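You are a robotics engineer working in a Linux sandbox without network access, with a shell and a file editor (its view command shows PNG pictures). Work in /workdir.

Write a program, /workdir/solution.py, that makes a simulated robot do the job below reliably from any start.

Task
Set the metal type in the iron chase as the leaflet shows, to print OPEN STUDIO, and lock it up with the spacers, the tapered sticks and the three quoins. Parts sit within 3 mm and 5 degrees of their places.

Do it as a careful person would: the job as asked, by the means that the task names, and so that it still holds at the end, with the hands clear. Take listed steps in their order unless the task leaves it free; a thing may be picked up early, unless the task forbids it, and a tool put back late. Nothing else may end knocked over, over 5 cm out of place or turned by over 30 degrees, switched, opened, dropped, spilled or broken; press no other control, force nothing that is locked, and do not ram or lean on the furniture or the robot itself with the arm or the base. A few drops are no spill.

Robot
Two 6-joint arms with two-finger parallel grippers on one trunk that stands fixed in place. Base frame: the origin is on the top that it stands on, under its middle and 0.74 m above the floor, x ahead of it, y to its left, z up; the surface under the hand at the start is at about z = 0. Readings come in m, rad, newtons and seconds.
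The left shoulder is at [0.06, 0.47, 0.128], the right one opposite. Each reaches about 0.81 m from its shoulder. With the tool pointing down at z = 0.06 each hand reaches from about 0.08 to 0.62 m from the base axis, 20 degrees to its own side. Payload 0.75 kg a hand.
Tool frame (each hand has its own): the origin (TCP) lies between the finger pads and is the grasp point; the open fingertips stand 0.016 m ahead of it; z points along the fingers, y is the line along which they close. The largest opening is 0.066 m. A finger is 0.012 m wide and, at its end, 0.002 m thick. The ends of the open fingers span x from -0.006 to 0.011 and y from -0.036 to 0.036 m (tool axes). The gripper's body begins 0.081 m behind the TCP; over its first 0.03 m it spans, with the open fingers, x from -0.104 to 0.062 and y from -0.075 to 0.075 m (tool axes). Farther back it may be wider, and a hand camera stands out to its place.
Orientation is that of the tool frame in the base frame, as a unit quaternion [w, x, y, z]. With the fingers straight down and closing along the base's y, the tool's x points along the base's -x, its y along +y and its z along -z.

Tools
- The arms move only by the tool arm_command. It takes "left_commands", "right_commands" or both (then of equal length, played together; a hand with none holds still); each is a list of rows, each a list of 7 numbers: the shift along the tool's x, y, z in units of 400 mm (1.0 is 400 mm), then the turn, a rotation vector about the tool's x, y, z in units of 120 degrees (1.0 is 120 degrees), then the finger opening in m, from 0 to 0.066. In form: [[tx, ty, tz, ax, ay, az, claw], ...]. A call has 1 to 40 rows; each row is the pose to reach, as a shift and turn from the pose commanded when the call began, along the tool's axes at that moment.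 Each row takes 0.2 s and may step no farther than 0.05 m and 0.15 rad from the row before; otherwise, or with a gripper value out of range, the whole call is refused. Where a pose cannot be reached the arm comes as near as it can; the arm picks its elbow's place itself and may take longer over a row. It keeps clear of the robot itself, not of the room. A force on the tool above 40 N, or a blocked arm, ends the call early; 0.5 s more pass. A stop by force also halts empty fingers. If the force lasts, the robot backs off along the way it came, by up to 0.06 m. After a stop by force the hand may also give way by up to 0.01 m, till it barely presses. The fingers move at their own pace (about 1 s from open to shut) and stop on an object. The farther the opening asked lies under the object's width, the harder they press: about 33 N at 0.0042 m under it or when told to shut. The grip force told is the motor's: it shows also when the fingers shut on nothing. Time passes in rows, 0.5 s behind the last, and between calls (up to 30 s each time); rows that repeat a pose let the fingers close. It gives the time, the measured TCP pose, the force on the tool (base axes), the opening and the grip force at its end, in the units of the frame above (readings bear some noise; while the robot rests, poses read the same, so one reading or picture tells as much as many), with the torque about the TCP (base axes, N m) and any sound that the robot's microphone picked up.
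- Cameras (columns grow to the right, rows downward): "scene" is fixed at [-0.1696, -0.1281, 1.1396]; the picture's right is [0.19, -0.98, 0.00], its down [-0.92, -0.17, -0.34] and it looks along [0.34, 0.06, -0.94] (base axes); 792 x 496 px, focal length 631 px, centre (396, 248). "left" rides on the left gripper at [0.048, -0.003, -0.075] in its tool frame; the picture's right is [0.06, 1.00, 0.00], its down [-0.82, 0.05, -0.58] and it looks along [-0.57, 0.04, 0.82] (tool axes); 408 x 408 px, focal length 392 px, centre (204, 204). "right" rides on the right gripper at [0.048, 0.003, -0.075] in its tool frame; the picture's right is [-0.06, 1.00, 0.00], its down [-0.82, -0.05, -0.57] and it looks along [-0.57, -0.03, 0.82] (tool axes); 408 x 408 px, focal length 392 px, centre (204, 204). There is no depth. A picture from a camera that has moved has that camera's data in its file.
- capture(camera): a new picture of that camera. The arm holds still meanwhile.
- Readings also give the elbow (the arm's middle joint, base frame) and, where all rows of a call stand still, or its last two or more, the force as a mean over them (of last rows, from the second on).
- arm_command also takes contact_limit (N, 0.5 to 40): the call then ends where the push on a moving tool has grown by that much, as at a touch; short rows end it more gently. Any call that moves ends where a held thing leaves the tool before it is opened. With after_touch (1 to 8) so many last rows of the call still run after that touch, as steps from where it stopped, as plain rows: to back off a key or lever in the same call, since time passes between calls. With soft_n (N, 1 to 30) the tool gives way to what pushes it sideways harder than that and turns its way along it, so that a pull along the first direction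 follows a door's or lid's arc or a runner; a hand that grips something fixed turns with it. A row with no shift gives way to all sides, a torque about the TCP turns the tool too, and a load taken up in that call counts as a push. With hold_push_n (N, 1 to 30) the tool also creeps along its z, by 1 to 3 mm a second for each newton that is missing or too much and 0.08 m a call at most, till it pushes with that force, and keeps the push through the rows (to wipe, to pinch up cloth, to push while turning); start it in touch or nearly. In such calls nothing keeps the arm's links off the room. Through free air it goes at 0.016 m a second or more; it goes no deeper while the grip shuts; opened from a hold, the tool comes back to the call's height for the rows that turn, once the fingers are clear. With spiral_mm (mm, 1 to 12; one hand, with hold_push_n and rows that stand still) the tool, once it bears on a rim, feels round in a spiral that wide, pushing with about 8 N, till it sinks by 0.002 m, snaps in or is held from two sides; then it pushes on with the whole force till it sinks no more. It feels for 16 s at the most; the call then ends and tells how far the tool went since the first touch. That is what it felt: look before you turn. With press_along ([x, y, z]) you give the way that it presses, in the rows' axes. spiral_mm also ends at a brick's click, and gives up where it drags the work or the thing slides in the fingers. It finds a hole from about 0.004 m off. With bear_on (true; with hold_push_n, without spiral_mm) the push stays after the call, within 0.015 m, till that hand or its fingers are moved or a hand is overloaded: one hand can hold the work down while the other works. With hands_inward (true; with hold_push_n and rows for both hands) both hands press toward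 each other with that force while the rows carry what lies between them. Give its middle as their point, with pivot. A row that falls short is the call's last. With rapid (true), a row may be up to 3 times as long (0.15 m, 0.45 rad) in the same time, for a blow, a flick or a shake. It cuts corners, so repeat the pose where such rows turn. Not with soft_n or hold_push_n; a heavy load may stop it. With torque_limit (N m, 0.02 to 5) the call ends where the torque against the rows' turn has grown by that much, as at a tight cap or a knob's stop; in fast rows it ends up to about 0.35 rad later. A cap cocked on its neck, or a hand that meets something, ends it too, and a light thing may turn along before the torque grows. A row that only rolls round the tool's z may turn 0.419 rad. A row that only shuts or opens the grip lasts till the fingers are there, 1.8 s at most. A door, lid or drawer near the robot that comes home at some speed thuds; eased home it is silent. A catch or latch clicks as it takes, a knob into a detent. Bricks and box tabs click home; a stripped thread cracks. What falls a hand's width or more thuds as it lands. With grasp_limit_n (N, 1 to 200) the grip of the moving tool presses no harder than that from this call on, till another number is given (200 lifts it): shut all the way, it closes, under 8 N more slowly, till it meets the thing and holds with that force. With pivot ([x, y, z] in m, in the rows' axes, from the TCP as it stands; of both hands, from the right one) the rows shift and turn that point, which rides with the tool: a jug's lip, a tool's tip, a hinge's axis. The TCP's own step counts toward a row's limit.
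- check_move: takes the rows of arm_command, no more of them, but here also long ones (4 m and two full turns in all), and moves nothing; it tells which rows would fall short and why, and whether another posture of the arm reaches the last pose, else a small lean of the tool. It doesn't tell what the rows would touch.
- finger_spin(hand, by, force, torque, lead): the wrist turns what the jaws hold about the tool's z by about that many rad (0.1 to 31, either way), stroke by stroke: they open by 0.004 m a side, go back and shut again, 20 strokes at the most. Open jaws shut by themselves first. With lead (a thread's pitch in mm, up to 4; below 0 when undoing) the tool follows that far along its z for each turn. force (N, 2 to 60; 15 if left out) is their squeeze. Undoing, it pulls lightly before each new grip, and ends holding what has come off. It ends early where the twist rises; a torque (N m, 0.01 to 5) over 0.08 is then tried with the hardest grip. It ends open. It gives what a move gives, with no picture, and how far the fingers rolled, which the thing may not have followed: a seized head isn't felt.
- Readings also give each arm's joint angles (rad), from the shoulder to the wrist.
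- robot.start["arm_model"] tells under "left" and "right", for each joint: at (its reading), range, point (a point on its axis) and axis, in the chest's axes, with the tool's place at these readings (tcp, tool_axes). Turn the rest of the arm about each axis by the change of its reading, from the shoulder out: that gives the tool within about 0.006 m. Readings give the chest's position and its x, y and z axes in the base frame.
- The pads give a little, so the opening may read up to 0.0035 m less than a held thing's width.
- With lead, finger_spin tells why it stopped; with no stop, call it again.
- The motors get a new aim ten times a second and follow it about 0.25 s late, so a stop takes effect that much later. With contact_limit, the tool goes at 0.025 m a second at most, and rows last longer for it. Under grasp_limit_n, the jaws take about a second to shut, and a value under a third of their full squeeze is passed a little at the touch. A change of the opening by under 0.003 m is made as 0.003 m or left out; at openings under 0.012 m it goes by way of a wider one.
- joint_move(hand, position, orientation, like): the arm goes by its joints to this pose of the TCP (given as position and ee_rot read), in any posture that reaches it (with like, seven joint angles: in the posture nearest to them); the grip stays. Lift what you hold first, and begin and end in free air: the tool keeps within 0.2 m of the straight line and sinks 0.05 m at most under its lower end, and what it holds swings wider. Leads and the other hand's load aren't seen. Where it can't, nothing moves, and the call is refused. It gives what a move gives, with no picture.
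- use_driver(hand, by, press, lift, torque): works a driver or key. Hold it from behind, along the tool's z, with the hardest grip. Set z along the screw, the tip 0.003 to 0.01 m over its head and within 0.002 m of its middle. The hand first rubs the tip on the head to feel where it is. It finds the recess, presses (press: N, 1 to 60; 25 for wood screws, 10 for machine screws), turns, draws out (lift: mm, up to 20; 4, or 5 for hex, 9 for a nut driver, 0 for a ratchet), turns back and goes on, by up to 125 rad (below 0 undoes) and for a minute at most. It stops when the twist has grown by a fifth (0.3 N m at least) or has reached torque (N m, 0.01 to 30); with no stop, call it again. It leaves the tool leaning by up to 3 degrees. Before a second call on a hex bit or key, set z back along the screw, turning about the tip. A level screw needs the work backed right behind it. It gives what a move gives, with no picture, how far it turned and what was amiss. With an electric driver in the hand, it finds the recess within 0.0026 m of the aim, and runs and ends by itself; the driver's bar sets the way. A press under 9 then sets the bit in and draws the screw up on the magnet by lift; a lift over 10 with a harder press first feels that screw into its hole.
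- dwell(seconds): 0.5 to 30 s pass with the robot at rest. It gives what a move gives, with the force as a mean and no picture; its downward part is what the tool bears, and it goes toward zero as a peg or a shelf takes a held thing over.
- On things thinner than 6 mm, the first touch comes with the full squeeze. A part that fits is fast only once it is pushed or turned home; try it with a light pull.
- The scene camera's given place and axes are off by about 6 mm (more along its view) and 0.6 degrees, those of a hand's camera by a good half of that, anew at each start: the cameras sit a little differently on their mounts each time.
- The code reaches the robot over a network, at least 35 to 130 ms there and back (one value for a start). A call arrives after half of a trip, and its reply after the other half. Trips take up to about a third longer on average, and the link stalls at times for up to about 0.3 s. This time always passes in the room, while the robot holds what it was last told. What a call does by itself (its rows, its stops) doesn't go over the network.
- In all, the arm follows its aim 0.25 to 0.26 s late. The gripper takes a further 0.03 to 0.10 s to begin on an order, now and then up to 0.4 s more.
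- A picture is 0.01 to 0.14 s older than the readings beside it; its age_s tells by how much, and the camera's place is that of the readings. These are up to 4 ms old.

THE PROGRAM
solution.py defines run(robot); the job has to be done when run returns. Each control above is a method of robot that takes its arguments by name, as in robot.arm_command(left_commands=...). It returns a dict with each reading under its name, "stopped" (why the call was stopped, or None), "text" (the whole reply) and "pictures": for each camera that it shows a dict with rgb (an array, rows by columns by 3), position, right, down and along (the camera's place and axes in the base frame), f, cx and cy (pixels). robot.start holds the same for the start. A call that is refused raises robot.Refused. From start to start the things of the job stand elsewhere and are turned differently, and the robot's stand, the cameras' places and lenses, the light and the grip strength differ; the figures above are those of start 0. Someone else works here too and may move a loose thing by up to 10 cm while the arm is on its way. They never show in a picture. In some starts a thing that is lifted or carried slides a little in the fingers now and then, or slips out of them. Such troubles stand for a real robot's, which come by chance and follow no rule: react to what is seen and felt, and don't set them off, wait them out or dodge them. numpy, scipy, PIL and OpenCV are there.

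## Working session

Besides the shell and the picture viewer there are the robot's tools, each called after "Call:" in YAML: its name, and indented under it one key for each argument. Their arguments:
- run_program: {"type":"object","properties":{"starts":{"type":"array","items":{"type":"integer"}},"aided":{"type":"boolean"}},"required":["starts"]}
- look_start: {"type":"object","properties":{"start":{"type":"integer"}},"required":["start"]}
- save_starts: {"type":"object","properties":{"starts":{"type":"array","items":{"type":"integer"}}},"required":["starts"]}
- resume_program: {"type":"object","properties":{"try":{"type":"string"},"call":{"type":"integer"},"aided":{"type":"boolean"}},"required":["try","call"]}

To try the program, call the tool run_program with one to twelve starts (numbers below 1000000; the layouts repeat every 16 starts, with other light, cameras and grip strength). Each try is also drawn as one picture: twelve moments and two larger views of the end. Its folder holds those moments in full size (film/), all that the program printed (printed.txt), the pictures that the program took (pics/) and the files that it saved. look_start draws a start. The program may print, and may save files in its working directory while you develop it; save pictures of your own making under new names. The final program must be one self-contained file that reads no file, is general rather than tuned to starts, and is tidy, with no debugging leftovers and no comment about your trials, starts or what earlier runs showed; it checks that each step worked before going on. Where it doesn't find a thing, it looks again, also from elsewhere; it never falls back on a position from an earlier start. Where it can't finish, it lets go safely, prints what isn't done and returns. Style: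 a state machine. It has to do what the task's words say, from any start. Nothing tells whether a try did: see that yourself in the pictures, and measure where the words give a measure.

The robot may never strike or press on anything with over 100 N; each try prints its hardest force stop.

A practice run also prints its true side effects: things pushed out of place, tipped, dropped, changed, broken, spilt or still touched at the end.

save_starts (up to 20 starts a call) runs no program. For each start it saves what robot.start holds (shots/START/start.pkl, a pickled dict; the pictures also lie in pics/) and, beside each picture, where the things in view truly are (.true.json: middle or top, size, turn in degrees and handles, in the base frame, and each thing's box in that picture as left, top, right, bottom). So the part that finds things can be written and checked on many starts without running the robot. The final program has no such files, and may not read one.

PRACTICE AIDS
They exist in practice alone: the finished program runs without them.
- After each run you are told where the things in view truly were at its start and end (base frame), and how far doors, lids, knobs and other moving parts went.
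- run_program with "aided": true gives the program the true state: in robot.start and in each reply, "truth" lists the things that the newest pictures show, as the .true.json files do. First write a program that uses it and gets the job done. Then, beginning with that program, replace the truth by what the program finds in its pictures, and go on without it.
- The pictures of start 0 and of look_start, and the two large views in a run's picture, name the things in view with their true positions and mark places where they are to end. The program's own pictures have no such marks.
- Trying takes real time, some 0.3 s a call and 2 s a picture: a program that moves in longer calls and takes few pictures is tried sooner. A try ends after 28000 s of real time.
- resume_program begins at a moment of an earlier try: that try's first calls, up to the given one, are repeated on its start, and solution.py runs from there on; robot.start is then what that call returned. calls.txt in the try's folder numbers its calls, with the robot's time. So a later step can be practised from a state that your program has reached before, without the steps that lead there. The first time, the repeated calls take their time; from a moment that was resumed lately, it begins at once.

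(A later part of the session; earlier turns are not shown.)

```bash
cd /workdir && cat src/75_plan.py
```

```text
# ---------------------------------------------------------------------------------------------
# Planning grasps, and the trips on which parts are carried
# ---------------------------------------------------------------------------------------------

LET_GO = 4.5 * MM
ROOMY = 3.5 * MM
CARRY_HEIGHT = 0.046


def nearby(solids, points, distance):
    return solids[plane_gaps(points, solids).max(-1).min(0) < distance]


def finger_gap(tool, opening, solids):
    points = carry(tool, finger_points(opening))
    return min(gap_to(points, solids).min(), points[:, 2].min() + MM)


@dataclass
class Grasp:
    """A way to hold a part: the tool's pose in the part's frame, and the width between the fingers.

    The rest is the part's pose on a level table with the hand coming from above.
    """
    shape: Shape
    rest: np.ndarray
    hold: np.ndarray
    width: float
    cost: float

    @property
    def load(self):
        """Balls of the tool frame that hold the part."""
        return np.c_[carry(inverse(self.hold), self.shape.spine(7)), np.full(7, 0.016)]

    def carrying(self, pose):
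        """The tool's pose with the part lifted from this pose to the height at which it is carried."""
        return shift(z=CARRY_HEIGHT - carry(pose, self.shape.corners)[..., 2].min(-1)) @ pose @ self.hold

    def strain(self, bench, arm, pose):
        return np.maximum(bench.room.strain(arm, pose @ self.hold), bench.room.strain(arm, self.carrying(pose)))


def grasps(shape, face=Shape.BOTTOM, rolls=(0,), offsets=(0, -0.12, 0.12), heights=(0, 2.5 * MM)):
    """Grasps on a shape that lies on this face: across each pair of opposite sides, and leaning along them."""
    rest, found = shape.rests[face], []
    planes, corners = shape.box @ inverse(rest), carry(rest, shape.corners)
    bottom = max(5.5 * MM, corners[:, 2].max() - 18 * MM)
    for pair in [pair for pair in Shape.OPPOSITE_FACES if face not in pair]:
        for sides in (planes[list(pair)], planes[list(pair[::-1])]):
            axes = frame(sides[0, :3] - sides[1, :3], UP)
            along, across = axes[:3, 0], axes[:3, 1]
            for offset in offsets:
                point = at_height(carry(rest, shape.middle[None])[0, :2], 0) + offset * np.ptp(corners @ along) * along
                near, far = -plane_gaps(point + bottom * UP, sides) / (sides[:, :3] @ across)
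                on_glyph = shape.relief > 0 and Shape.TOP in pair
                for lean, roll, higher in grid(span(40, 10) * DEG, rolls, heights) if near - far < 0.045 else ():
                    height = bottom + higher + 5 * MM * abs(np.sin(lean)) + (near - far) / 2 * abs(np.sin(roll))
                    tool = (shift(*point + across * ((near + far) / 2 + on_glyph * sides[0, :3] @ rest[:3, 2] * shape.relief / 2)
                                  + height * UP) @ axes @ turn(0, roll) @ tool_pose(0, 0, 0, 0, lean) @ inverse(FINGERTIPS))
                    found.append(Grasp(shape, rest, inverse(rest) @ tool, near - far + on_glyph * shape.relief,
                                       (lean / (22 * DEG)) ** 2 + 5 * abs(offset) + 300 * higher + 6 * on_glyph))
    return [grasp for grasp in found if lowest(rest @ grasp.hold, BODY_BALLS) > Room.TALLEST_PART]


def pick_opening(grasp, pose, solids, margins=(2 * MM,)):
    """How wide the fingers can be open around a part that lies at this pose, or None."""
    for margin, spare in itertools.product(margins, (16 * MM, 11 * MM, 7 * MM)):
        if finger_gap(pose @ grasp.hold, grasp.width + spare, solids) > margin:
            return grasp.width + spare
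    return None


def set_backs(part):
    """The shifts from its place at which a part may be put down, to be pushed home from there."""
    if part.wedge is None:
        return at_height(grid(np.arange(24) * MM, np.arange(24) * MM), 0)
    return at_height(np.outer(np.arange(64) * MM, part.wedge), 0)


@dataclass
class Landing:
    """Where a part is lowered, with how much room round it, and where it is then slid to and let go."""
    drop: np.ndarray
    rest: np.ndarray
    room: float = ROOMY
    cost: float = 0.0


def landing(bench, part, grasp):
    """The best landing in the chase for a part that is held so."""
    place, backs = bench.chase.pose @ part.place, set_backs(part)
    shifts, lengths = backs @ place[:3, :3].T, np.abs(backs).sum(1)
    shut, opened = (carry(grasp.hold, finger_points(grasp.width + extra)) for extra in (0, LET_GO))
    low, rim = shut[:, 2] < Room.TALLEST_PART - FLOOR, part.shape.rim(3 * MM, part.shape.height / 2)
    solids = nearby(bench.solids(part), carry(place, np.r_[opened[low], rim]), norm(shifts).max() + 8 * MM)

    def gaps(pose, points):
        points = carry(pose, points)
        return np.array([gap_to(points + step, solids).min() for step in shifts])

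    part_gaps, options = gaps(place, rim), []
    # A long bar may find more room if it comes down a little askew.
    for yaw in np.radians([0, -2, 2, -4, 4]):
        askew = place @ turn(2, yaw)
        rooms = np.minimum(np.minimum(gaps(askew, shut[low]), gaps(askew, rim) if yaw else part_gaps), ROOMY)
        merits = rooms - 0.02 * lengths - abs(yaw) * 0.1 * MM / DEG
        options.append((merits.max(), merits.argmax(), rooms[merits.argmax()], askew))
        if options[-1][2] > ROOMY - 0.5 * MM or part.shape.radius < 0.04:
            break
    _, drop, room, askew = max(options, key=lambda option: option[0])
    nearer = (np.abs(backs) <= np.abs(backs[drop])).all(1) & (part_gaps > min(-1.5 * MM, part_gaps[drop] - MM))
    nearer &= (part.wedge is None) | (lengths > 9 * MM)
    rest = np.argmin(np.where(nearer, lengths + 20 * np.maximum(0, 0.8 * MM - gaps(place, opened[low])), np.inf))
    cost = lengths[rest] / (0.014 if part.wedge is None else 0.05) + (ROOMY - room) / MM
    return Landing(shift(*shifts[drop]) @ askew, shift(*shifts[rest]) @ place, room, cost)


@dataclass
class Trip:
    """One trip of a part from its pose: into the chase, to a stage on the table, or to a meeting in the air.

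    At a meeting the other hand takes the part over, with the grasp that lets it stand upright.
    """
    arm: Arm
    grasp: Grasp
    pose: np.ndarray
    cost: float
    stage: np.ndarray = None
    meeting: np.ndarray = None
    take_over: Grasp = None

    def allowed(self, bench, pose):
        return bench.allows(self.arm, pose @ self.grasp.hold, self.grasp.width + 12 * MM)


def bad_luck(part, arm, grasp):
    """A cost for each time that much the same grasp has gone wrong."""
    return 2.5 * sum(arm is tried and norm(unscrew(inverse(hold) @ grasp.hold)[3:]) < 15 * DEG
                     for tried, hold in part.mishaps)


def ways_to_pick(bench, part, **options):
    solids, ways = nearby(bench.solids(part), part.pose[None, :3, 3], 0.15), []
    face = part.shape.facing(part.pose, -UP)
    choice = grasps(part.shape, face, **options)
    for pose in [part.pose] + [part.pose @ HALF_TURN] * (part.reversible and part.upright) if choice else ():
        tools, lifted = (np.array([grasp.hold for grasp in choice]), np.array([grasp.carrying(pose) for grasp in choice]))
        strains = [np.maximum(bench.room.strain(arm, pose @ tools), bench.room.strain(arm, lifted)) for arm in bench.arms]
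        for grasp, costs in zip(choice, np.transpose(strains)):
            opening = np.isfinite(costs).any() and pick_opening(grasp, pose, solids)
            ways += [Trip(arm, grasp, pose, cost + (grasp.width + 16 * MM - opening) / (9 * MM) + bad_luck(part, arm, grasp))
                     for arm, cost in zip(bench.arms, costs) if opening and np.isfinite(cost)]
    return ways


def awkward_picks(bench, part):
    """Yields ever more awkward ways to pick a part that lies close to something."""
    yield ways_to_pick(bench, part, offsets=(0, -0.25, 0.25), heights=(2.5 * MM, 5 * MM))
    for roll in np.radians([10, 20, 30, 40]):
        yield ways_to_pick(bench, part, rolls=(-roll, roll))


def plan_carry(bench, part):
    """The best way to bring an upright part to the chase, or None. It goes directly or by way of a stage."""
    place, picks, landings = bench.chase.pose @ part.place, ways_to_pick(bench, part), {}

    def best_endings(ways, count):
        """The cheapest of these ways to hold the part with which it can be put into the chase."""
        ways = [(way.cost + way.grasp.cost + way.grasp.strain(bench, way.arm, place), way) for way in ways]
        endings = []
        for cost, way in sorted(ways, key=lambda item: item[0]):
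            if np.isinf(cost) or (len(endings) >= count and cost + 0.5 > endings[count - 1].cost):
                break
            key = way.grasp.hold.tobytes()
            if key not in landings:
                landings[key] = landing(bench, part, way.grasp)
            spot = landings[key]
            cost += spot.cost + way.grasp.strain(bench, way.arm, spot.drop) / 4
            if np.isfinite(cost) and spot.room > 1.5 * MM and way.allowed(bench, way.pose) and way.allowed(bench, spot.drop):
                endings = sorted(endings + [replace(way, cost=cost)], key=lambda way: way.cost)
        return endings[:count]

    direct = best_endings(picks, 1)
    if direct and direct[0].cost < 4.5:
        return direct[0]
    holds = [Trip(arm, grasp, place, bad_luck(part, arm, grasp)) for arm in bench.arms for grasp in grasps(part.shape)]
    endings = best_endings(holds, 4)
    endings += best_endings([way for way in holds if endings and way.arm is not endings[0].arm], 3)
    for ways in itertools.chain([picks], awkward_picks(bench, part)):
        staged = plan_stage(bench, part, ways, endings)
        options = direct + ([replace(staged, cost=staged.cost + 2.5)] if staged else [])
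        if options:
            return min(options, key=lambda way: way.cost)
    return None


def free_poses(bench, part, rest=np.eye(4)):
    """Poses on the table with room all round the part."""
    x, y, yaw = grid(np.arange(0.06, 0.6, 0.015), np.arange(-0.42, 0.42, 0.015), np.arange(-180, 180, 30) * DEG).T
    cells, solids = at_height(grid(np.arange(200) * 0.004 - 0.1, np.arange(300) * 0.004 - 0.6), 5 * MM), bench.solids(part)
    gaps = np.array([np.minimum(gap_to(row, solids), bench.room.distance(row) - 0.03) for row in np.split(cells, 200)])
    poses = level(x, y, yaw) @ rest
    rims = carry(poses, part.shape.rim(15 * MM, part.shape.height / 2))
    return poses[sample(np.float32(gaps), (rims[..., 1::-1] - (-0.6, -0.1)) / 0.004).min(1) > 0.02]


def nearest_stage(bench, arm, part, grasp):
    """The nearest free spot of the table on which a part in the hand can be put down."""
    stages = free_poses(bench, part, grasp.rest)
    moves = np.abs(arm.kinematics.joints(stages @ grasp.hold) - arm.joints).sum(1)
    costs = grasp.strain(bench, arm, stages) + np.nan_to_num(moves) + 4 * norm(stages[:, :2, 3] - bench.chase.pose[:2, 3])
    costs[bench.room.body_clearance(stages @ grasp.hold) < 0.045] = np.inf
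    if np.isinf(costs.min(initial=np.inf)):
        raise Trouble(f'no free spot for the {part.name}')
    return stages[costs.argmin()]


def plan_stage(bench, part, picks, endings):
    """The best first trip to a free spot of the table from which one of the endings can pick the part."""
    if not picks or not endings:
        return None
    stages = free_poses(bench, part)
    onward = np.min([way.cost + way.grasp.strain(bench, way.arm, stages) for way in endings], 0)
    stages, onward = stages[np.isfinite(onward)], onward[np.isfinite(onward)]
    options = []
    for arm in bench.arms if len(stages) else []:
        own = sorted([way for way in picks if way.arm is arm], key=lambda way: way.cost + way.grasp.cost)
        for way in own[:4] + own[4::max(3, len(own) // 16)]:
            costs = (way.cost + way.grasp.cost / 2 + way.grasp.strain(bench, arm, stages) + onward
                     + 2 * norm(stages[:, :2, 3] - bench.chase.pose[:2, 3]))
            options.append(replace(way, cost=costs.min(), stage=stages[costs.argmin()]))
    return next((way for way in sorted(options, key=lambda way: way.cost)
                 if np.isfinite(way.cost) and way.allowed(bench, way.pose) and way.allowed(bench, way.stage)), None)


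# ---------------------------------------------------------------------------------------------
# Planning a hand-over, which sets a tumbled part upright
# ---------------------------------------------------------------------------------------------

HAND_OVER_SPARE = 14 * MM
STAND_OFF = shift(z=-0.06)


def hands_gap(first, second):
    """The least gap between two hands on one part, as each in turn opens and backs off."""
    gaps = []
    for staying, leaving in ((first, second), (second, first)):
        poses = inverse(staying.hold) @ leaving.hold @ shift(z=-np.arange(0, 0.031, 0.006))
        opening = leaving.width + HAND_OVER_SPARE
        apart = norm(carry(poses[0], BODY_BALLS[:, :3])[:, None] - HAND_BALLS[:, :3]) - BODY_BALLS[:, 3:] - HAND_BALLS[:, 3]
        gaps += [apart.min() - 8 * MM, gap_to(carry(poses, finger_points(opening)), finger_solids(staying.width)).min(),
                 gap_to(carry(inverse(poses), finger_points(staying.width)), finger_solids(opening)).min()]
    return min(gaps)


def plan_meeting(bench, way, take_over):
    """The cost and the part's pose of the best meeting of two hands in the air."""
    hands = [(way.arm, way.grasp.hold), (bench.other(way.arm), take_over.hold)]
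    pointing = [hold[:3, 2] for _, hold in hands]
    facing = inverse(frame(way.arm.side * (pointing[1] - pointing[0]), 0.01 - pointing[0] - pointing[1]))
    yaw, pitch, roll = grid(span(60, 15) * DEG, span(45, 15) * DEG, span(20, 10) * DEG).T
    places = shift(*grid([0.22, 0.28, 0.34], [-0.08, 0, 0.08], [0.1, 0.13, 0.16]).T)
    poses = (places[:, None] @ turn(2, yaw) @ turn(1, pitch) @ turn(0, roll) @ facing).reshape(-1, 4, 4)
    poses = poses[np.all([arm.kinematics.reaches(poses @ hold) for arm, hold in hands], 0)]
    costs = 15 * poses[:, 2, 3] + 1e3 * np.maximum(0, 0.055 - carry(poses, way.grasp.shape.corners)[..., 2].min(-1))
    for arm, hold in hands:
        tools = poses @ hold
        costs += (np.maximum(bench.room.strain(arm, tools), bench.room.strain(arm, tools @ STAND_OFF))
                  + 3 * (1 + tools[:, 2, 2]) ** 2 + 1e3 * np.maximum(0, 0.05 - lowest(tools, HAND_BALLS)))
        costs[bench.room.body_clearance(tools @ STAND_OFF) < 0.045] = np.inf
    for number in [number for number in np.argsort(costs)[:4] if np.isfinite(costs[number])]:
        try:
            bench.room.way(way.arm, way.grasp.carrying(way.pose), poses[number] @ way.grasp.hold, way.grasp.load)
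            for arm, hold in hands:
                bench.room.way(arm, bench.parking(arm), poses[number] @ hold @ STAND_OFF)
            return costs[number], poses[number]
        except Trouble:
            continue
    return np.inf, None


def plan_hand_over(bench, part):
    """The best way to pick a tumbled part and to hand it to the other arm, or None."""
    offsets = (0, -0.12, 0.12, -0.25, 0.25)
    takes = grasps(part.shape, offsets=offsets, heights=(-MM,))
    for picks in itertools.chain([ways_to_pick(bench, part, offsets=offsets)], awkward_picks(bench, part)):
        pairs = [(way.cost + (way.grasp.cost + take.cost) / 3 + 4 * max(0, -way.grasp.hold[:3, 2] @ take.hold[:3, 2]), way, take)
                 for way in picks for take in takes]
        options, tries = [], 0
        for cost, way, take in sorted(pairs, key=lambda pair: pair[0])[:6000]:
            gap = hands_gap(way.grasp, take)
            if gap > 4 * MM and way.allowed(bench, way.pose):
                meeting_cost, meeting = plan_meeting(bench, way, take)
                if meeting is not None:
                    options.append(replace(way, meeting=meeting, take_over=take,
                                           cost=cost + meeting_cost + max(0, 10 * MM - gap) / (2 * MM)))
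                tries += 1
            if len(options) == 24 or tries == 200:
                break
        if options:
            return min(options, key=lambda way: way.cost)
    return None


# ---------------------------------------------------------------------------------------------
# Planning pushes
# ---------------------------------------------------------------------------------------------

@dataclass
class Push:
    """A stroke of the shut fingers: it starts behind a part, and at its end the part is at its goal."""
    arm: Arm
    start: np.ndarray
    touch: np.ndarray
    end: np.ndarray
    cost: float


def pushing_tools(tippiness):
    """Tool poses (and their costs) that push along x with one side of the shut fingers, tips at the origin."""
    for yaw, flare in np.radians([(0, 20), (90, 24), (180, 11), (270, 24)]):
        for slope, roll in grid([flare, flare / 2, -3 * DEG], span(30, 15) * DEG):
            tool = turn(1, slope) @ turn(0, roll) @ turn(1, -flare) @ tool_pose(0, 0, 0, yaw) @ inverse(FINGERTIPS)
            yield tool, 8 * (1 + tool[2, 2]) + tippiness * max(slope, 0) / (20 * DEG) + abs(roll)


def plan_push(bench, arm, part, way, goal):
    """The best stroke that takes a part to a goal, bearing on the side of it that faces away from way."""
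    shape, middle = part.shape, carry(part.pose, part.shape.middle[None])[0]
    axes = level(*middle[:2], np.arctan2(way[1], way[0]), FLOOR)
    homing = goal @ inverse(part.pose)
    back = part.solids[0, shape.facing(part.pose, -way)]
    length, width, _ = np.ptp(carry(inverse(axes) @ part.pose, shape.corners), axis=0)
    lagging_end = np.clip(-yaw_of(homing) * width / (10 * MM), -0.3, 0.3)
    solids = nearby(bench.solids(part), middle[None], shape.radius + 0.1)
    fingers, options = finger_points(0), []
    for tool, cost in pushing_tools((shape.height / length) ** 2):
        points = carry(tool, fingers)
        for height, off_middle in grid([4.5 * MM, 8 * MM], span(0.3, 0.1)):
            lift = height - points[:, 2].min()
            low = points[points[:, 2] + lift < shape.height + 0.7 * MM]
            front = low[low[:, 0] > low[:, 0].max() - 0.5 * MM]
            placed = axes @ shift(0, off_middle * width - front[:, 1].mean(), lift)
            touch = shift(*way * (plane_gaps(carry(placed, low), back) / -(back[:3] @ way)).min()) @ placed @ tool
            forward, aside, _ = ((homing - np.eye(4)) @ touch @ FINGERTIPS)[:3, 3] @ axes[:3, :3]
            end = shift(*axes[:3, :3] @ (forward, np.clip(aside, -3 * MM, 3 * MM), 0)) @ touch
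            options += [Push(arm, shift(*-way * run_up) @ touch, touch, end,
                             cost + 200 * height + (6 + 40 * width) * abs(off_middle - lagging_end) + extra)
                        for run_up, extra in ((4.5 * MM, 0), (2.5 * MM, 0.6), (1 * MM, 1.2))]
    starts, ends = np.array([push.start for push in options]), np.array([push.end for push in options])
    strains = np.max([bench.room.strain(arm, tools) for tools in (starts, ends, raised(starts), raised(ends))], 0)
    options = [replace(push, cost=push.cost + strain) for push, strain in zip(options, strains) if np.isfinite(strain)]
    best = None
    for push in sorted(options, key=lambda push: push.cost):
        if best and push.cost > best.cost:
            break
        gap = min(finger_gap(tool, 0, solids) for tool in (push.start, push.end))
        cost = push.cost + max(0, 2 * MM - gap) / MM
        if gap > 0 and (not best or cost < best.cost) and bench.allows(arm, push.start, 0):
            best = replace(push, cost=cost)
    return best


def plan_drag(bench, part):
    """The best stroke with which the fingertips, pressed on a part that is hemmed in, draw it toward the open."""
    shape, solids = part.shape, nearby(bench.solids(part), part.pose[None, :3, 3], part.shape.radius + 0.1)
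    middle = carry(part.pose, shape.middle[None])[0]
    outline = at_height(carry(part.pose, np.r_[shape.rim(4 * MM, 0), shape.rim(4 * MM, shape.height)])[:, :2], middle[2])
    ways = turn(2, np.arange(0, 360, 15) * DEG)[:, :3, 0]
    gaps = gap_to(outline + 0.012 * ways[:, None], np.r_[bench.chase.solids[1:], bench.solids(part, bench.chase)])
    way = ways[np.argmax(np.minimum(gaps, 0.015).mean(1) + 5 * np.minimum(gaps.min(1), 0))]
    top = carry(part.pose, shape.face_points(shape.facing(part.pose, UP))).mean(0) + UP * shape.relief * part.upright
    stances = grid(np.arange(0, 360, 30), span(20, 20), span(20, 20)) * DEG
    starts = tool_pose(*top, *stances.T) @ inverse(FINGERTIPS)
    touches = shift(z=-4 * MM) @ starts
    ends = shift(*0.022 * way) @ touches
    gaps = np.array([min(finger_gap(tool, 0, solids) for tool in pair) for pair in zip(touches, ends)])
    costs = np.where(gaps > -MM, np.maximum(0, 3 * MM - gaps) / MM + 3 * norm(stances[:, 1:]), np.inf)
    options = [Push(arm, *stroke) for arm in bench.arms for stroke in zip(
        starts, touches, ends, costs + np.max([bench.room.strain(arm, tools) for tools in (raised(starts), ends)], 0))]
    return next((push for push in sorted(options, key=lambda push: push.cost)
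                 if np.isfinite(push.cost) and bench.allows(push.arm, push.start, 0)), None)
```

```bash
cd /workdir && cat src/80_job.py
```

```text
# ---------------------------------------------------------------------------------------------
# The state machine. Each state is a method that returns the next one
# ---------------------------------------------------------------------------------------------

@dataclass
class Step:
    """A part to be brought home. A quoin is tightened in several steps, each leaving less slack."""
    part: Part
    slack: float = 0.0
    pushes: list = field(default_factory=lambda: [0, 0])
    troubles: int = 0


class Job:
    # How far a part may lag behind its goal, by the number of pushes that it has had.
    LAGS = np.array([0.9, 0.9, 2.0, 2.0, 2.6, 2.6]) * MM
    QUOIN_LAGS = np.array([-0.8, -0.6, -0.3, 0.5, 1.5, 2.6]) * MM
    LOOSE, SNUG = np.inf, 3 * MM
    MOST_TROUBLES = 10

    def __init__(self, robot):
        self.bench = bench = Bench(robot)
        quoins = [part for part in bench.parts if part.wedge]
        # All quoins go in before any is tight, or the first would pinch the type with gaps left in it.
        self.steps = [Step(part, self.LOOSE if part.wedge else 0.0) for part in bench.parts]
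        self.steps += [Step(quoin, slack) for slack in (self.SNUG, 0.0) for quoin in quoins]
        self.step = self.steps[0]
        self.arm, self.trip, self.holding = bench.arms[0], None, False
        self.doubtful_spot = None
        self.proofs = 0

    @property
    def part(self):
        return self.step.part

    def run(self, state):
        while state:
            try:
                state = state()
            except Exception as trouble:  # Whatever goes wrong, the hands must still get clear.
                note('EXC', trouble)
                print(f'Trouble: {trouble}.')
                self.step.troubles += 1
                state = self.recover if self.step.troubles < self.MOST_TROUBLES + 2 else self.finish

    # Finding things

    def survey(self):
        """Calibrates the arms, and finds the leaflet, the chase and the parts."""
        bench, views = self.bench, []
        linked = dict.fromkeys(bench.arms, 0)
        for turned in (0, 30, -30):
            unsure = [arm for arm in bench.arms if linked[arm] < 9]
            if unsure:
                views += [view for arm in unsure for view in bench.survey(arm, turned)]
                matches = calibrate(bench.arms, views)
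                note('matches', matches)
                linked = {arm: sum(view.arm is arm for view in itertools.compress(views, matches > 10)) for arm in bench.arms}
        if min(linked.values()) < 6:
            raise Trouble('the arms could not be calibrated')
        for look_more in (False, True):
            if look_more and (bench.lost or not bench.room.leaflet_found):
                views += bench.scan(~np.any([coverage(view.arm, view.tool, TABLE_CELLS, 40) for view in views], 0))
            if not bench.room.leaflet_found:
                bench.room.set_leaflet(find_leaflet(views))
            bench.find(views, TABLE)
        bench.surveyed = True
        return self.choose

    def seek(self):
        """Looks for a lost thing: first round about where it was, then all over the table."""
        bench, thing = self.bench, self.bench.lost[0]
        for reach in (0.14, 1.0):
            area = np.clip(thing.pose[:2, 3] + np.array([[-reach], [reach]]) * 1.3, *TABLE)
            views = bench.scan(norm(TABLE_CELLS - thing.pose[:3, 3]) < reach)
            bench.find(views, TABLE if thing is bench.chase else area)
            if thing.lost and thing is not bench.chase:
                bed = carry(bench.chase.pose, at_height(grid(span(0.04, 0.04), span(0.06, 0.06))[::2], 0))
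                spots = suspects(thing, views, area, bench.room, bench.solids())
                for spot in spots + [spot for spot in bed if norm(spot - thing.pose[:3, 3]) < reach]:
                    if thing.lost:
                        bench.examine(spot)
            if not thing.lost:
                return self.choose
        self.step.troubles += 2
        raise Trouble(f'the {thing.name} is nowhere to be seen')

    def examine(self):
        """Looks from all sides at the spot where something went amiss."""
        spot, self.doubtful_spot = self.doubtful_spot, None
        self.bench.examine(spot)
        return self.choose

    def choose(self):
        """Takes up the next step of the leaflet, and decides what its part needs."""
        bench = self.bench
        if self.step.troubles >= self.MOST_TROUBLES:
            return self.finish
        if not bench.surveyed:
            return self.survey
        if self.doubtful_spot is not None:
            return self.examine
        if bench.lost:
            return self.seek
        waiting = [step.part for step in self.steps]
        self.steps[:0] = [Step(part, troubles=self.step.troubles + 1) for part in bench.parts
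                          if part not in bench.set_parts + waiting]
        if not self.steps:
            return self.prove
        self.step = self.steps[0]
        if self.in_lane(self.part):
            return self.inspect
        self.trip = (plan_carry if self.part.upright else plan_hand_over)(bench, self.part)
        if self.trip is None:
            return self.drag
        self.arm, self.part.pose = self.trip.arm, self.trip.pose
        note('plan', self.part.name, self.trip)
        return self.pick

    def in_lane(self, part):
        """Whether a part lies where pushes can bring it home."""
        bench = self.bench
        if not bench.in_chase(part):
            return False
        if part.reversible and abs(yaw_of(inverse(bench.chase.pose) @ part.pose)) > np.pi / 2:
            part.pose = part.pose @ HALF_TURN
        askew = abs(yaw_of(inverse(bench.chase.pose) @ part.pose))
        return askew < 15 * DEG and norm(set_backs(part)[:, :2] - bench.offsets(part).mean(0)).min() < 6 * MM

    # Carrying

    def pick(self):
        """Measures the part from just above it, and grips it."""
        bench, arm, part, grasp = self.bench, self.arm, self.part, self.trip.grasp
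        up = part.shape.ground(part.pose)[:3, 2]
        view = bench.look_from(arm, raised(part.pose @ grasp.hold, max(0.055, part.top + 0.02), up))
        if not bench.update(part, view):
            raise Trouble(f'the {part.name} is not where it was')
        if norm(unscrew(inverse(self.trip.pose) @ part.pose)[3:]) > np.pi / 2:
            raise Trouble(f'the {part.name} lies the other way round')
        opening, tool = pick_opening(grasp, part.pose, bench.solids(part), (2 * MM, 0.7 * MM)), part.pose @ grasp.hold
        if opening is None or not arm.kinematics.reaches(tool) or bench.room.clearance(tool) < 2 * MM:
            raise Trouble(f'the {part.name} cannot be gripped as planned')
        arm.glide(raised(tool, max(0.037, part.top + 6 * MM), up), opening=opening)
        arm.trim(1.2 * MM)
        if not arm.descend(tool):
            raise Trouble(f'the fingers met something over the {part.name}')
        arm.trim(1.5 * MM, 1.5 * MM)
        arm.grip(0)
        note('grip', arm, float(grasp.width))
        # A spacer is nearly as high as it is wide. After a fall only the grip tells surely how it lies.
        other_width = np.sort(part.shape.size)[:2].sum() - grasp.width
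        rolled = part.plain and part.dropped and abs(arm.width + PAD_GIVE - other_width) < abs(arm.width + PAD_GIVE - grasp.width)
        if not arm.holds(grasp.width):
            arm.grip(opening)
            raise Trouble(f'the {part.name} was not gripped')
        if rolled:
            arm.grip(opening)
            arm.rise(max(FREE_HEIGHT, part.top + 0.01))
            quarter = turn(int(np.argmax(part.shape.size)), np.pi / 2)
            part.lay(part.pose @ shift(*part.shape.middle) @ quarter @ shift(*-part.shape.middle))
            self.step.troubles += 1
            return self.choose
        held = inverse(arm.pose) @ part.pose
        held[1, 3] = inverse(grasp.hold)[1, 3]
        self.trip.grasp, self.holding = replace(grasp, hold=inverse(held)), True
        return self.lift

    def check_grip(self):
        if not self.arm.holds(self.trip.grasp.width):
            raise Trouble(f'the {self.part.name} has slipped')

    def lift(self):
        arm, part, grasp = self.arm, self.part, self.trip.grasp
        arm.rise((grasp.carrying(part.pose) @ FINGERTIPS)[2, 3])
        self.check_grip()
        return self.bring if self.trip.meeting is None else self.hand_over

    def hand_over(self):
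        """Passes a tumbled part to the other hand, which takes it from above its top."""
        bench, giver, trip = self.bench, self.arm, self.trip
        taker, take = bench.other(giver), trip.take_over
        bench.travel(giver, trip.meeting @ trip.grasp.hold, load=trip.grasp.load)
        giver.trim(1.5 * MM, 1.5 * MM)
        tool = giver.pose @ inverse(trip.grasp.hold) @ take.hold
        self.check_grip()
        bench.move(taker, tool @ STAND_OFF, take.width + HAND_OVER_SPARE)
        taker.glide(tool @ shift(z=-0.03))
        taker.trim(1.2 * MM, 1.2 * MM)
        note('meet', giver, taker)
        taken = False
        if not taker.glide(tool, contact_limit=35):
            taker.grip(0)
            taken = taker.holds(take.width)
        note('taken', taken, giver, taker, float(take.width))
        leaving, width = (giver, trip.grasp.width) if taken else (taker, take.width)
        leaving.grip(width + HAND_OVER_SPARE)
        if taken:
            self.arm, self.trip = taker, Trip(taker, take, trip.meeting, 0)
        leaving.glide(leaving.goal @ STAND_OFF)
        if not taken:
            raise Trouble(f'the {self.part.name} could not be handed over')
        self.check_grip()
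        self.trip.stage = nearest_stage(bench, taker, self.part, take)
        return self.bring

    def bring(self):
        """Carries the part over its goal, and looks whether it has slid in the fingers."""
        bench, arm, part, grasp, stage = self.bench, self.arm, self.part, self.trip.grasp, self.trip.stage
        bench.travel(arm, grasp.carrying(landing(bench, part, grasp).drop if stage is None else stage), load=grasp.load)
        self.check_grip()
        view = arm.look()
        closing = np.abs(grasp.hold[:3, 1]).round()
        reach = np.r_[(1 - closing) * 5 * MM, closing * min(8 * MM / part.shape.radius, 14 * DEG)]
        expected = view.tool @ inverse(grasp.hold)
        fit = fit_wire(part.shape.wire, expected, [view], NO_SOLIDS, reach, np.r_[[MM] * 3, DEG, DEG, 2 * DEG] + reach / 4)
        note('held', fit, expected, arm)
        slid = unscrew(inverse(expected) @ fit.pose)[:3] * (1 - closing)
        if fit.score > 0.45 and norm(slid) > 3.5 * MM:
            self.trip.grasp = replace(grasp, hold=shift(*-slid) @ grasp.hold)
        part.pose = view.tool @ inverse(self.trip.grasp.hold)
        if stage is None and not bench.measure_chase([view], (bench.chase.pose @ part.place)[:3, 3]):
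            raise Trouble('the chase is not where it was')
        return self.put_down

    def put_down(self):
        """Lowers the part where it has room, slides it toward its place and lets it go."""
        bench, arm, part, grasp, stage = self.bench, self.arm, self.part, self.trip.grasp, self.trip.stage
        spot = landing(bench, part, grasp) if stage is None else Landing(stage, stage)
        note('room', float(spot.room / MM), float(np.degrees(yaw_of(inverse(spot.rest) @ spot.drop))))
        arm.glide(shift(z=Room.TALLEST_PART - CARRY_HEIGHT) @ grasp.carrying(spot.drop))
        arm.trim(0.9 * MM)
        self.check_grip()
        note('over', arm)
        down = arm.descend(shift(z=2 * MM) @ spot.drop @ grasp.hold)
        note('down', arm)
        self.check_grip()
        if down:
            slide = (spot.rest - spot.drop)[:3, 3]
            beyond = slide / max(norm(slide), MM) * 1.5 * MM * (part.wedge is None)
            arm.glide(shift(*beyond + 1.5 * MM * UP) @ spot.rest @ grasp.hold, step=5 * MM)
        elif stage is None:
            raise Trouble(f'the {part.name} met something on its way down')
        arm.grip(grasp.width + LET_GO)
        self.holding, part.pose = False, spot.rest
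        arm.rise(max(FREE_HEIGHT, part.top + 0.01))
        if not down:
            raise Trouble(f'the {part.name} did not come down on the bare table')
        return self.inspect if stage is None else self.choose

    # Bringing a part home

    def inspect(self):
        """Measures the part in the chase."""
        bench, part = self.bench, self.part
        view = bench.close_up(part, self.arm)
        self.arm, self.trip = view.arm, None
        if not bench.measure_chase([view], part.pose[:3, 3]):
            raise Trouble('the chase is not where it was')
        # A push that brings a part up against its neighbours also sets it straight.
        if not bench.update(part, view, level(*part.pose[:2, 3], yaw_of(bench.chase.pose), FLOOR)):
            raise Trouble(f'the {part.name} does not show in the chase')
        note('offset', bench.offsets(part))
        return self.judge if self.in_lane(part) else self.choose

    def lags(self):
        """How far the part still lies behind its goal down the page and to the right, less what is allowed."""
        step, offsets = self.step, self.bench.offsets(self.part)
        counts = np.minimum(step.pushes, len(self.LAGS) - 1)
        if not step.part.wedge:
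            return offsets.max(0) - self.LAGS[counts]
        allowed = self.LAGS[counts] + step.slack + MM if step.slack else self.QUOIN_LAGS[counts]
        return np.where(np.array(step.part.wedge) > 0, offsets.mean(0) - allowed, -1.0)

    def judge(self):
        """Ends the step if its part is home."""
        bench, step, part = self.bench, self.step, self.part
        if self.lags().max() > 0:
            return self.push
        self.steps.pop(0)
        if not step.slack:
            part.pose = part.pose if part.wedge else bench.chase.pose @ part.place
            bench.set_parts.append(part)
        return self.choose

    def push(self):
        """Pushes the part with the shut fingers, the way in which it lags most."""
        bench, step, part = self.bench, self.step, self.part
        axis = int(np.argmax(self.lags()))
        step.pushes[axis] += 1
        if step.pushes[axis] > len(self.LAGS):
            raise Trouble(f'the {part.name} does not go home')
        way, aside = -bench.chase.pose[:3, axis], -bench.chase.pose[:3, 1 - axis]
        goal = bench.chase.pose @ shift(*np.multiply(part.wedge or (0, 0), step.slack)) @ part.place
        plans = [plan_push(bench, arm, part, way, goal) for arm in bench.arms]
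        push = min(filter(None, plans), key=lambda push: push.cost + 2 * (push.arm is not self.arm), default=None)
        if push is None:
            step.pushes[axis] = max(step.pushes[axis], len(self.LAGS) - 1)
            if self.lags()[axis] > 0:
                raise Trouble(f'no room to push the {part.name}')
            return self.judge
        arm = self.arm = push.arm
        note('push', axis, push)
        bench.travel(arm, raised(push.start, 0.04), 0)
        arm.trim(0.9 * MM)
        behind = arm.descend(push.start)
        note('behind', arm)
        if not behind:
            raise Trouble(f'the fingers met something behind the {part.name}')
        # The arm is soft: it presses by aiming beyond the goal. A short side is also wiped into its corner.
        beyond = 1.5 * MM * step.pushes[axis] * way
        if not part.wedge:
            beyond += 3.5 * MM * way + 2.5 * MM * aside * (part.shape.size[1 - axis] < 0.05)
        arm.glide(shift(*beyond) @ push.end, step=4 * MM)
        reached = (arm.pose @ FINGERTIPS - push.end @ FINGERTIPS)[:3, 3] @ way
        note('pushed', arm, float(-reached / MM))
        part.pose = shift(*(push.end - push.touch)[:3, 3] + way * min(0, reached + MM)) @ part.pose
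        arm.glide(shift(*way * (reached - 3 * MM)) @ push.end)
        arm.rise()
        return self.inspect

    def prove(self):
        """Looks over the locked forme. A part that has strayed is taken up again."""
        bench = self.bench
        self.proofs += 1
        for spot in carry(bench.chase.pose, np.array([(0, -0.045, 0.02), (0, 0.045, 0.02)])):
            bench.examine(spot)
        return self.choose if len(bench.set_parts) < len(bench.parts) and self.proofs < 3 else self.finish

    # When something goes wrong

    def recover(self):
        """Gets the hand clear. A part that it still holds goes back on the table."""
        bench, arm, part, trip = self.bench, self.arm, self.part, self.trip
        if self.holding:
            part.pose = arm.pose @ inverse(trip.grasp.hold)
            if arm.width < 4 * MM:
                self.holding, part.lost, part.dropped = False, True, True
        if trip and not part.lost:
            part.mishaps.append((trip.arm, trip.grasp.hold))
        if self.doubtful_spot is None and bench.surveyed:
            self.doubtful_spot = part.pose[:3, 3]
        if max(self.step.pushes) > len(self.LAGS):
            self.step.pushes = [0, 0]
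        arm.rise(0.07)
        if not self.holding:
            self.trip = None
            return self.choose
        grasp = replace(trip.grasp, width=arm.width + PAD_GIVE)
        self.trip = Trip(arm, grasp, part.pose, 0, nearest_stage(bench, arm, part, grasp))
        return self.bring

    def drag(self):
        """Draws a part that the fingers cannot get round toward the open. It is then looked for anew."""
        bench, part = self.bench, self.part
        stroke = plan_drag(bench, part)
        if stroke is None:
            raise Trouble(f'no way to get at the {part.name}')
        arm = self.arm = stroke.arm
        note('drag', part.name, stroke)
        bench.travel(arm, raised(stroke.start, max(FREE_HEIGHT, part.top + 0.015)), 0)
        arm.trim()
        if arm.descend(stroke.start):
            arm.glide(stroke.touch, step=3 * MM)
            arm.glide(stroke.end, step=3 * MM)
        part.lost = part.dropped = True
        raise Trouble(f'the {part.name} was hemmed in')

    def finish(self):
        """Lets go of anything still held, clears the hands and tells what is not done."""
        bench, arm = self.bench, self.arm
        try:
            if self.holding:
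                arm.descend(shift(z=6 * MM - (arm.goal @ FINGERTIPS)[2, 3]) @ arm.goal)
                arm.grip(min(arm.width + 2 * LET_GO, WIDE_OPEN))
            arm.rise(0.07)
            for arm in (arm, bench.other(arm)):
                bench.park(arm)
        except Exception as trouble:
            print(f'The hands are not clear: {trouble}.')
        undone = [part.name for part in bench.parts if part not in bench.set_parts]
        print('Not done: ' + ', '.join(undone) + '.' if undone else 'The forme is set and locked up.')


def run(robot):
    job = Job(robot)
    job.run(job.choose)
```

```bash
cd /workdir && cat dev/hook.py dev/drop.py dev/fake.py dev/x_res.py dev/ed.py && ls runs | tail -20
```

```text
# ======== development hook ========
import pickle as _pickle, time as _time
np.set_printoptions(precision=1, suppress=True, linewidth=200)
REC = []
FITS = []
_LOG = open('log.txt', 'w')
class _Rec:
    def __init__(s, robot):
        s._r = robot; s.Refused = robot.Refused; s.start = robot.start; REC.append(('start', {}, robot.start))
    def __getattr__(s, name):
        def call(**kw):
            try: r = getattr(s._r, name)(**kw)
            except s.Refused as e:
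                REC.append((name, kw, ('refused', str(e)))); note('REFUSED', name, str(e)); raise
            REC.append((name, kw, r))
            if r.get('stopped'): note('STOPPED', r['stopped'])
            for k in r:
                if name != 'check_move' and not (k.startswith(('left', 'right', 'chest')) and 'reach' not in k or k in ('stopped', 'text', 'clock', 'pictures', 'taken')): note('EXTRA', k, r[k])
            return r
        return call
def note(*items):
    out = []
    if items[0] == 'EXC':
        if not isinstance(items[1], Trouble):
            import traceback; _print(traceback.format_exc()); _print('EXCEPTION', traceback.format_exc(), file=_LOG, flush=True)
        return
    for k, a in enumerate(items):
        if isinstance(a, Fit):
            e = unscrew(inverse(items[k + 1]) @ a.pose)
            out.append(f's{a.score:.2f} n{a.shown:.0f} d{e[:3] / MM}{e[3:] / DEG}')
            FITS.append((len(REC) - 1, items[0] if items[0] != 'held' else JOB.part.name, a, JOB.bench.chase.pose if items[0] == 'chase' else None, items[k + 1]))
        elif isinstance(a, Arm): out.append(f'{a.hand[0]} miss{a.miss / MM} F{a.force} w{a.width / MM:.1f}')
        elif isinstance(a, Trip):
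            g = a.grasp; out.append(f'{a.arm.hand} cost{a.cost:.1f} w{g.width / MM:.0f} lean{np.degrees(np.arccos(np.clip(-g.hold[2, 2],-1,1))):.0f} ' + ('' if a.stage is None else f'stage{a.stage[:2, 3] / MM}') + ('' if a.meeting is None else f'MEET{a.meeting[:3, 3] / MM} take w{a.take_over.width / MM:.0f} angle{np.degrees(np.arccos(g.hold[:3, 2] @ a.take_over.hold[:3, 2])):.0f} gap{hands_gap(g, a.take_over) / MM:.1f}'))
        elif isinstance(a, Push): out.append(f'{a.arm.hand} cost{a.cost:.1f} lean{np.degrees(np.arccos(np.clip(-a.start[2, 2],-1,1))):.0f} face{(a.end - a.start)[:3, 3] @ a.start[:3, :3] / MM} way{(a.end - a.start)[:2, 3] / MM}')
        elif isinstance(a, np.ndarray) and a.shape == (4, 4): pass
        elif isinstance(a, np.ndarray) and a.shape == (4, 2): out.append(f'mean{a.mean(0) / MM} max{a.max(0) / MM}')
        elif isinstance(a, float): out.append(f'{a:.4g}')
        else: out.append(str(a))
    print(len(REC) - 1, *out, file=_LOG, flush=True)
_print = print
def print(*a, **k):
    _print(*a, **k)
    if not k: note('PRINT', *a)
_Job = Job
SNAPS = {}
class Job(_Job):
    def __init__(s, robot):
        super().__init__(robot); global JOB; JOB = s
    def choose(s):
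        b = s.bench
        SNAPS[len(REC) - 1] = dict(poses=[p.pose for p in [b.chase] + b.parts], done=[b.parts.index(p) for p in b.set_parts], lost=[p.lost for p in [b.chase] + b.parts],
                                   dropped=[p.dropped for p in [b.chase] + b.parts], steps=[(b.parts.index(t.part), t.slack) for t in s.steps], spot=s.doubtful_spot)
        return super().choose()
def apply_snap(b, snap):
    for k, (p, pose) in enumerate(zip([b.chase] + b.parts, snap['poses'])):
        p.lost = snap['lost'][k] if 'lost' in snap else pose is None
        p.dropped = snap['dropped'][k] if 'dropped' in snap else pose is None
        if pose is not None: p.pose = pose
    b.set_parts = [b.parts[k] for k in snap['done']]; b.surveyed = True
def restore(robot, path, call):
    """A job as it stood at a call of an earlier try (for resume_program)."""
    d = _pickle.load(open(f'/workdir/runs/{path}/rec.pkl', 'rb'))
    robot.start = d['rec'][0][2]; REC[:] = d['rec'][:call + 1]; FITS.clear()
    job = Job(robot); b = job.bench; snap = d['snaps'][call]
    last = [r for _, _, r in REC if isinstance(r, dict) and 'left_position' in r][-1]
    for a, e, w in zip(b.arms, d['errors'], d['wood']):
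        a.kinematics.adopt(e); a.wood = w; a.take(last); a.lose_aim()
    apply_snap(b, snap); b.room.set_leaflet(d['leaflet']); job.doubtful_spot = snap.get('spot')
    job.steps = [Step(b.parts[k], slack) for k, slack in snap['steps']] if 'steps' in snap else [t for t in job.steps if t.part not in b.set_parts]
    if job.steps: job.step = job.steps[0]
    return job
_run = run
def run(robot):
    t = _time.time()
    try: (globals().get('experiment') or _run)(_Rec(robot))
    finally:
        _pickle.dump(dict(rec=REC, fits=[(n, k, f.pose if c is None else f.pose @ inverse(p) @ c) for n, k, f, c, p in FITS],
                          errors=[a.kinematics.errors for a in JOB.bench.arms], wood=[a.wood for a in JOB.bench.arms],
                          poses=[p.pose for p in [JOB.bench.chase] + JOB.bench.parts], leaflet=JOB.bench.room.leaflet, snaps=SNAPS), open('rec.pkl', 'wb'))
        print('real %.0f s, cpu %.0f s, done %d' % (_time.time() - t, _time.process_time(), len(JOB.bench.set_parts)))
# ======== forced drops (development) ========
DROP_P = 0.2
_Job2 = Job
class Job(_Job2):
    def __init__(s, robot):
        super().__init__(robot); s.tested = set()
        s.rng = np.random.default_rng(int(np.asarray(robot.start['pictures']['left']['rgb']).sum()) + 1)
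    def bring(s):
        b, arm, part, grasp = s.bench, s.arm, s.part, s.trip.grasp
        if part in s.tested or s.trip.stage is not None: return super().bring()
        s.tested.add(part)
        if s.rng.random() > DROP_P * (1 if part.shape.relief else 1.6): return super().bring()
        b.park(b.other(arm)); b.parked.discard(arm); arm.bias = np.zeros(6)
        poses = list(b.room.way(arm, arm.goal, grasp.carrying(landing(b, part, grasp).drop), grasp.load))
        left = norm(np.array(poses)[:, :2, 3] - poses[-1][:2, 3])
        want = s.rng.uniform(0, 0.15)
        k = int(np.argmax(left <= want)); first = poses[:max(k, 1)]; rest = (poses[max(k, 1):] + [poses[-1]] * 2)[:2]
        aims = []
        for j in arm.kinematics.joints(np.array(first + rest)):
            arm.heading = np.clip(arm.heading + (j - arm.wanted) / 0.002, -1, 1); arm.wanted = j; aims.append(arm.aim_for(j))
        if len(aims) > 6: 
            if arm.send(aims[:-6]): raise Trouble('stopped')
        tail = aims[-6:]; steps = unscrew(inverse(arm.aim) @ np.array(tail)); cmd = arm.commands(steps, 0)
        for row in cmd[arm.hand + '_commands'][-2:]: row[6] = min(0.066, grasp.width + 0.012)
        arm.take(arm.robot.arm_command(**cmd)); arm.lose_aim(); arm.fix_aim(); arm.grip(0)
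        note('FORCED', part.name, 'at', (inverse(b.chase.pose) @ arm.pose)[:2, 3] / MM)
        raise Trouble(f'forced drop of the {part.name}')
# ======== fake moves of the chase (development) ========
_Job3 = Job
class Job(_Job3):
    def __init__(s, robot):
        super().__init__(robot); s.frng = np.random.default_rng(int(np.asarray(robot.start['pictures']['left']['rgb']).sum()))
        s.fake_at = [0, int(s.frng.integers(2, 19))]
    def pick(s):
        b = s.bench; rng = s.frng
        if s.fake_at and len(b.set_parts) >= s.fake_at[0] and s.part.upright and not b.in_chase(s.part):
            s.fake_at.pop(0); inside = [p for p in b.parts if b.in_chase(p)]
            for _ in range(500):
                d = rng.uniform(0.01, 0.1); a = rng.uniform(0, 6.28); yaw = rng.choice([0, rng.uniform(-20, 20)]) * DEG
                pose = shift(d * np.cos(a), d * np.sin(a)) @ b.chase.pose @ turn(2, yaw)
                if overlap(b.chase.shape, pose, b.solids(b.chase, *inside)) < 0 and all(gap_to(p.pose[:3, 3] + (0, 0, 0.004), b.chase.shape.box[None] @ inverse(pose)) > 0 for p in b.parts if p not in inside): break
            print('FAKE chase', len(b.set_parts), round(d, 3), round(np.degrees(a)), round(np.degrees(yaw))); b.move_chase(pose)
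            return s.choose
        return super().pick()
def experiment(robot):
    job = restore(robot, RES[0], RES[1]); job.run(job.choose)
def sub(p,a,b):
    p='/workdir/src/'+p+'.py'; s=open(p).read(); assert s.count(a)==1,(p,a,s.count(a)); open(p,'w').write(s.replace(a,b))
def between(p,a,b,new):
    p='/workdir/src/'+p+'.py'; s=open(p).read(); assert s.count(a)==1,(p,a,s.count(a)); i=s.index(a); j=s.index(b,i+1) if b else len(s); open(p,'w').write(s[:i]+new+s[j:])
030_start48
030_start52
030_start53
030_start87
031_start47
032_start47
033_start33
033_start34
033_start35
033_start37
033_start38
033_start40
034_start34
034_start41
034_start42
034_start43
034_start44
034_start45
034_start46
034_start87
```

```bash
cd /workdir && grep -n "long stick" runs/034_start43/log.txt | head -40; awk '/plan long stick/{f=1} f{print; n++} n>45{exit}' runs/034_start43/log.txt | cut -c1-220
```

```text
5:67 found long stick 0.8742
415:745 plan long stick right cost1.4 w21 lean0 
417:745 plan long stick right cost1.4 w21 lean0 
418:747 flip long stick 5.2 2.7 0.79 0.73
419:747 long stick s0.79 n11 d[ 0.  -0.2 -0. ][0. 0. 0.] 0.9884
428:764 PRINT Trouble: the long stick did not come down on the bare table.
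430:772 flip long stick -0.6 -1.7 0.38 0.34
431:772 long stick s0.38 n42 d[ 1.7 -2.9  0. ][-0.  0.  1.] 0.9653
433:858 flip long stick -5.4 -4.5 0.31 0.3
434:858 long stick s0.31 n62 d[-2.3 -4.   0. ][-0. -0.  1.] 0.9913
436:892 locate long stick [(5, 32, 0.9), (4, 23, 0.83), (4, 23, 0.82), (4, 19, 0.8), (5, 9, 0.54), (3, 7, 0.52)]
438:892 flip long stick 24.2 19.7 0.9 0.88
439:892 long stick s0.90 n47 d[ 0.  -0.1  0. ][ 0.  0. -0.] 0.9923
442:892 plan long stick left cost2.0 w19 lean10 
443:894 flip long stick 6.8 2.3 0.88 0.64
444:894 long stick s0.88 n12 d[ 0.2 -0.4  0. ][ 0.   0.  -0.1] 0.9887
452:916 flip long stick 10.4 7.2 0.93 0.87
453:916 long stick s0.93 n18 d[ 3.4  1.  -0. ][ 0.   0.  -2.2] 0.9918
455:916 PRINT Trouble: no room to push the long stick.
467:925 flip long stick 29.6 16.9 0.89 0.75
468:925 long stick s0.89 n59 d[0.2 0.2 0. ][-0.   0.  -0.3] 0.991
470:930 flip long stick 10.5 4.8 0.81 0.65
471:930 long stick s0.81 n24 d[ 0.3 -0.3 -0. ][ 0.  -0.   0.2] 0.9901
473:930 PRINT Trouble: no room to push the long stick.
486:940 flip long stick 27.4 14.8 0.83 0.71
487:940 long stick s0.83 n62 d[-0.2 -0.3 -0. ][ 0.   0.  -0.2] 0.9954
489:945 flip long stick 10.5 5.5 0.8 0.68
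490:945 long stick s0.80 n24 d[0.1 0.4 0. ][-0.  -0.   0.3] 0.9901
492:945 PRINT Trouble: the long stick does not go home.
505:955 flip long stick 28.9 13.4 0.84 0.68
506:955 long stick s0.84 n64 d[-0.2 -0.3  0. ][ 0.   0.  -0.2] 0.996
508:960 flip long stick 10.5 5.4 0.81 0.68
509:960 long stick s0.81 n24 d[ 0.2  0.3 -0. ][-0. -0.  0.] 0.9893
511:960 PRINT Trouble: no room to push the long stick.
524:970 flip long stick 29 13.3 0.84 0.68
525:970 long stick s0.84 n64 d[-0.1 -0.3 -0. ][ 0.   0.  -0.2] 0.9959
527:975 flip long stick 10.5 5.5 0.81 0.68
528:975 long stick s0.81 n24 d[0.1 0.2 0. ][-0.  -0.   0.3] 0.9894
530:975 PRINT Trouble: no room to push the long stick.
531:980 PRINT Not done: long stick, green quoin, red quoin, blue quoin.
745 plan long stick right cost1.4 w21 lean0 
745 PRINT FAKE chase 16 0.066 120 0
745 plan long stick right cost1.4 w21 lean0 
747 flip long stick 5.2 2.7 0.79 0.73
747 long stick s0.79 n11 d[ 0.  -0.2 -0. ][0. 0. 0.] 0.9884
750 grip r miss[-0.2  0.8 -0.3] F[-1.3  0.2  4.4] w21.6 0.02141
753 held s0.71 n10 d[0.1 0.5 0.3][0.6 0.  0.3] r miss[0.9 1.5 3.4] F[-3.9 -9.4 -4.4] w21.6
753 chase s0.15 n44 d[ 2.7 -1.3  0. ][ 0.   0.  -0.4]
753 PRINT Trouble: the chase is not where it was.
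756 held s0.62 n10 d[ 0.4  0.  -0.7][1.4 0.1 0.4] r miss[0.4 1.2 3.6] F[-6.1 -9.9 -3.6] w21.6
756 room 3.5 -4.261e-16
761 over r miss[0.5 0.1 2. ] F[ 6.8 11.4 -6.8] w21.6
762 down r miss[ -1.8  -5.6 -16.8] F[-0.4 -1.3 19.5] w21.8
764 PRINT Trouble: the long stick did not come down on the bare table.
772 chase s0.12 n637 d[ 2.4 -0.6  0.1][ 0.  -0.   0.2]
772 flip long stick -0.6 -1.7 0.38 0.34
772 long stick s0.38 n42 d[ 1.7 -2.9  0. ][-0.  0.  1.] 0.9653
848 PRINT Trouble: the chase is nowhere to be seen.
858 flip long stick -5.4 -4.5 0.31 0.3
858 long stick s0.31 n62 d[-2.3 -4.   0. ][-0. -0.  1.] 0.9913
871 found chase 0.7874
892 locate long stick [(5, 32, 0.9), (4, 23, 0.83), (4, 23, 0.82), (4, 19, 0.8), (5, 9, 0.54), (3, 7, 0.52)]
892 chase s0.70 n330 d[-0.2  0.2  0.3][-0.1  0.  -0.1]
892 flip long stick 24.2 19.7 0.9 0.88
892 long stick s0.90 n47 d[ 0.  -0.1  0. ][ 0.  0. -0.] 0.9923
892 flip red quoin 35 20 0.88 0.72
892 red quoin s0.88 n72 d[-0.1  0.2  0. ][ 0.   0.  -0.1] 0.9999
892 plan long stick left cost2.0 w19 lean10 
894 flip long stick 6.8 2.3 0.88 0.64
894 long stick s0.88 n12 d[ 0.2 -0.4  0. ][ 0.   0.  -0.1] 0.9887
902 grip l miss[-1.6 -0.9  0.4] F[  7.1 -14.2   0.5] w19.0 0.01891
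905 held s0.80 n10 d[-0.   0.4 -0.3][ 0.7 -0.3 -0.2] l miss[ 1.3 -1.8  5.9] F[-5.6 13.6 -3.2] w19.0
905 chase s0.75 n32 d[ 0.2 -0.2  0.3][0.  0.  0.2]
905 room 3.019 -2
910 over l miss[ 0.8  1.7 -7.3] F[-0.6  1.6 -7.1] w19.0
911 down l miss[ 0.  -0.1 -2.9] F[-0.6  0.6  0. ] w19.0
916 chase s0.91 n353 d[-0.4 -0.1  0.6][-0.   0.1 -0.2]
916 flip long stick 10.4 7.2 0.93 0.87
916 long stick s0.93 n18 d[ 3.4  1.  -0. ][ 0.   0.  -2.2] 0.9918
916 offset mean[16.4  1. ] max[19.5  1.4]
916 PRINT Trouble: no room to push the long stick.
925 chase s0.88 n696 d[0.3 0.1 0.9][-0.   0.1  0. ]
925 N block s0.75 n47 d[-0.5 -0.4  0. ][0.  0.  0.1] 0.9464
925 E block s0.78 n70 d[-0.4  0.3  0. ][ 0.  -0.   0.5] 0.9979
925 P block s0.83 n39 d[-0.6 -0.2  0. ][-0.   0.   0.6] 0.972
925 thin strip s0.87 n15 d[-1.7 -0.5  0. ][-0.  -0.  -0.1] 0.7583
```

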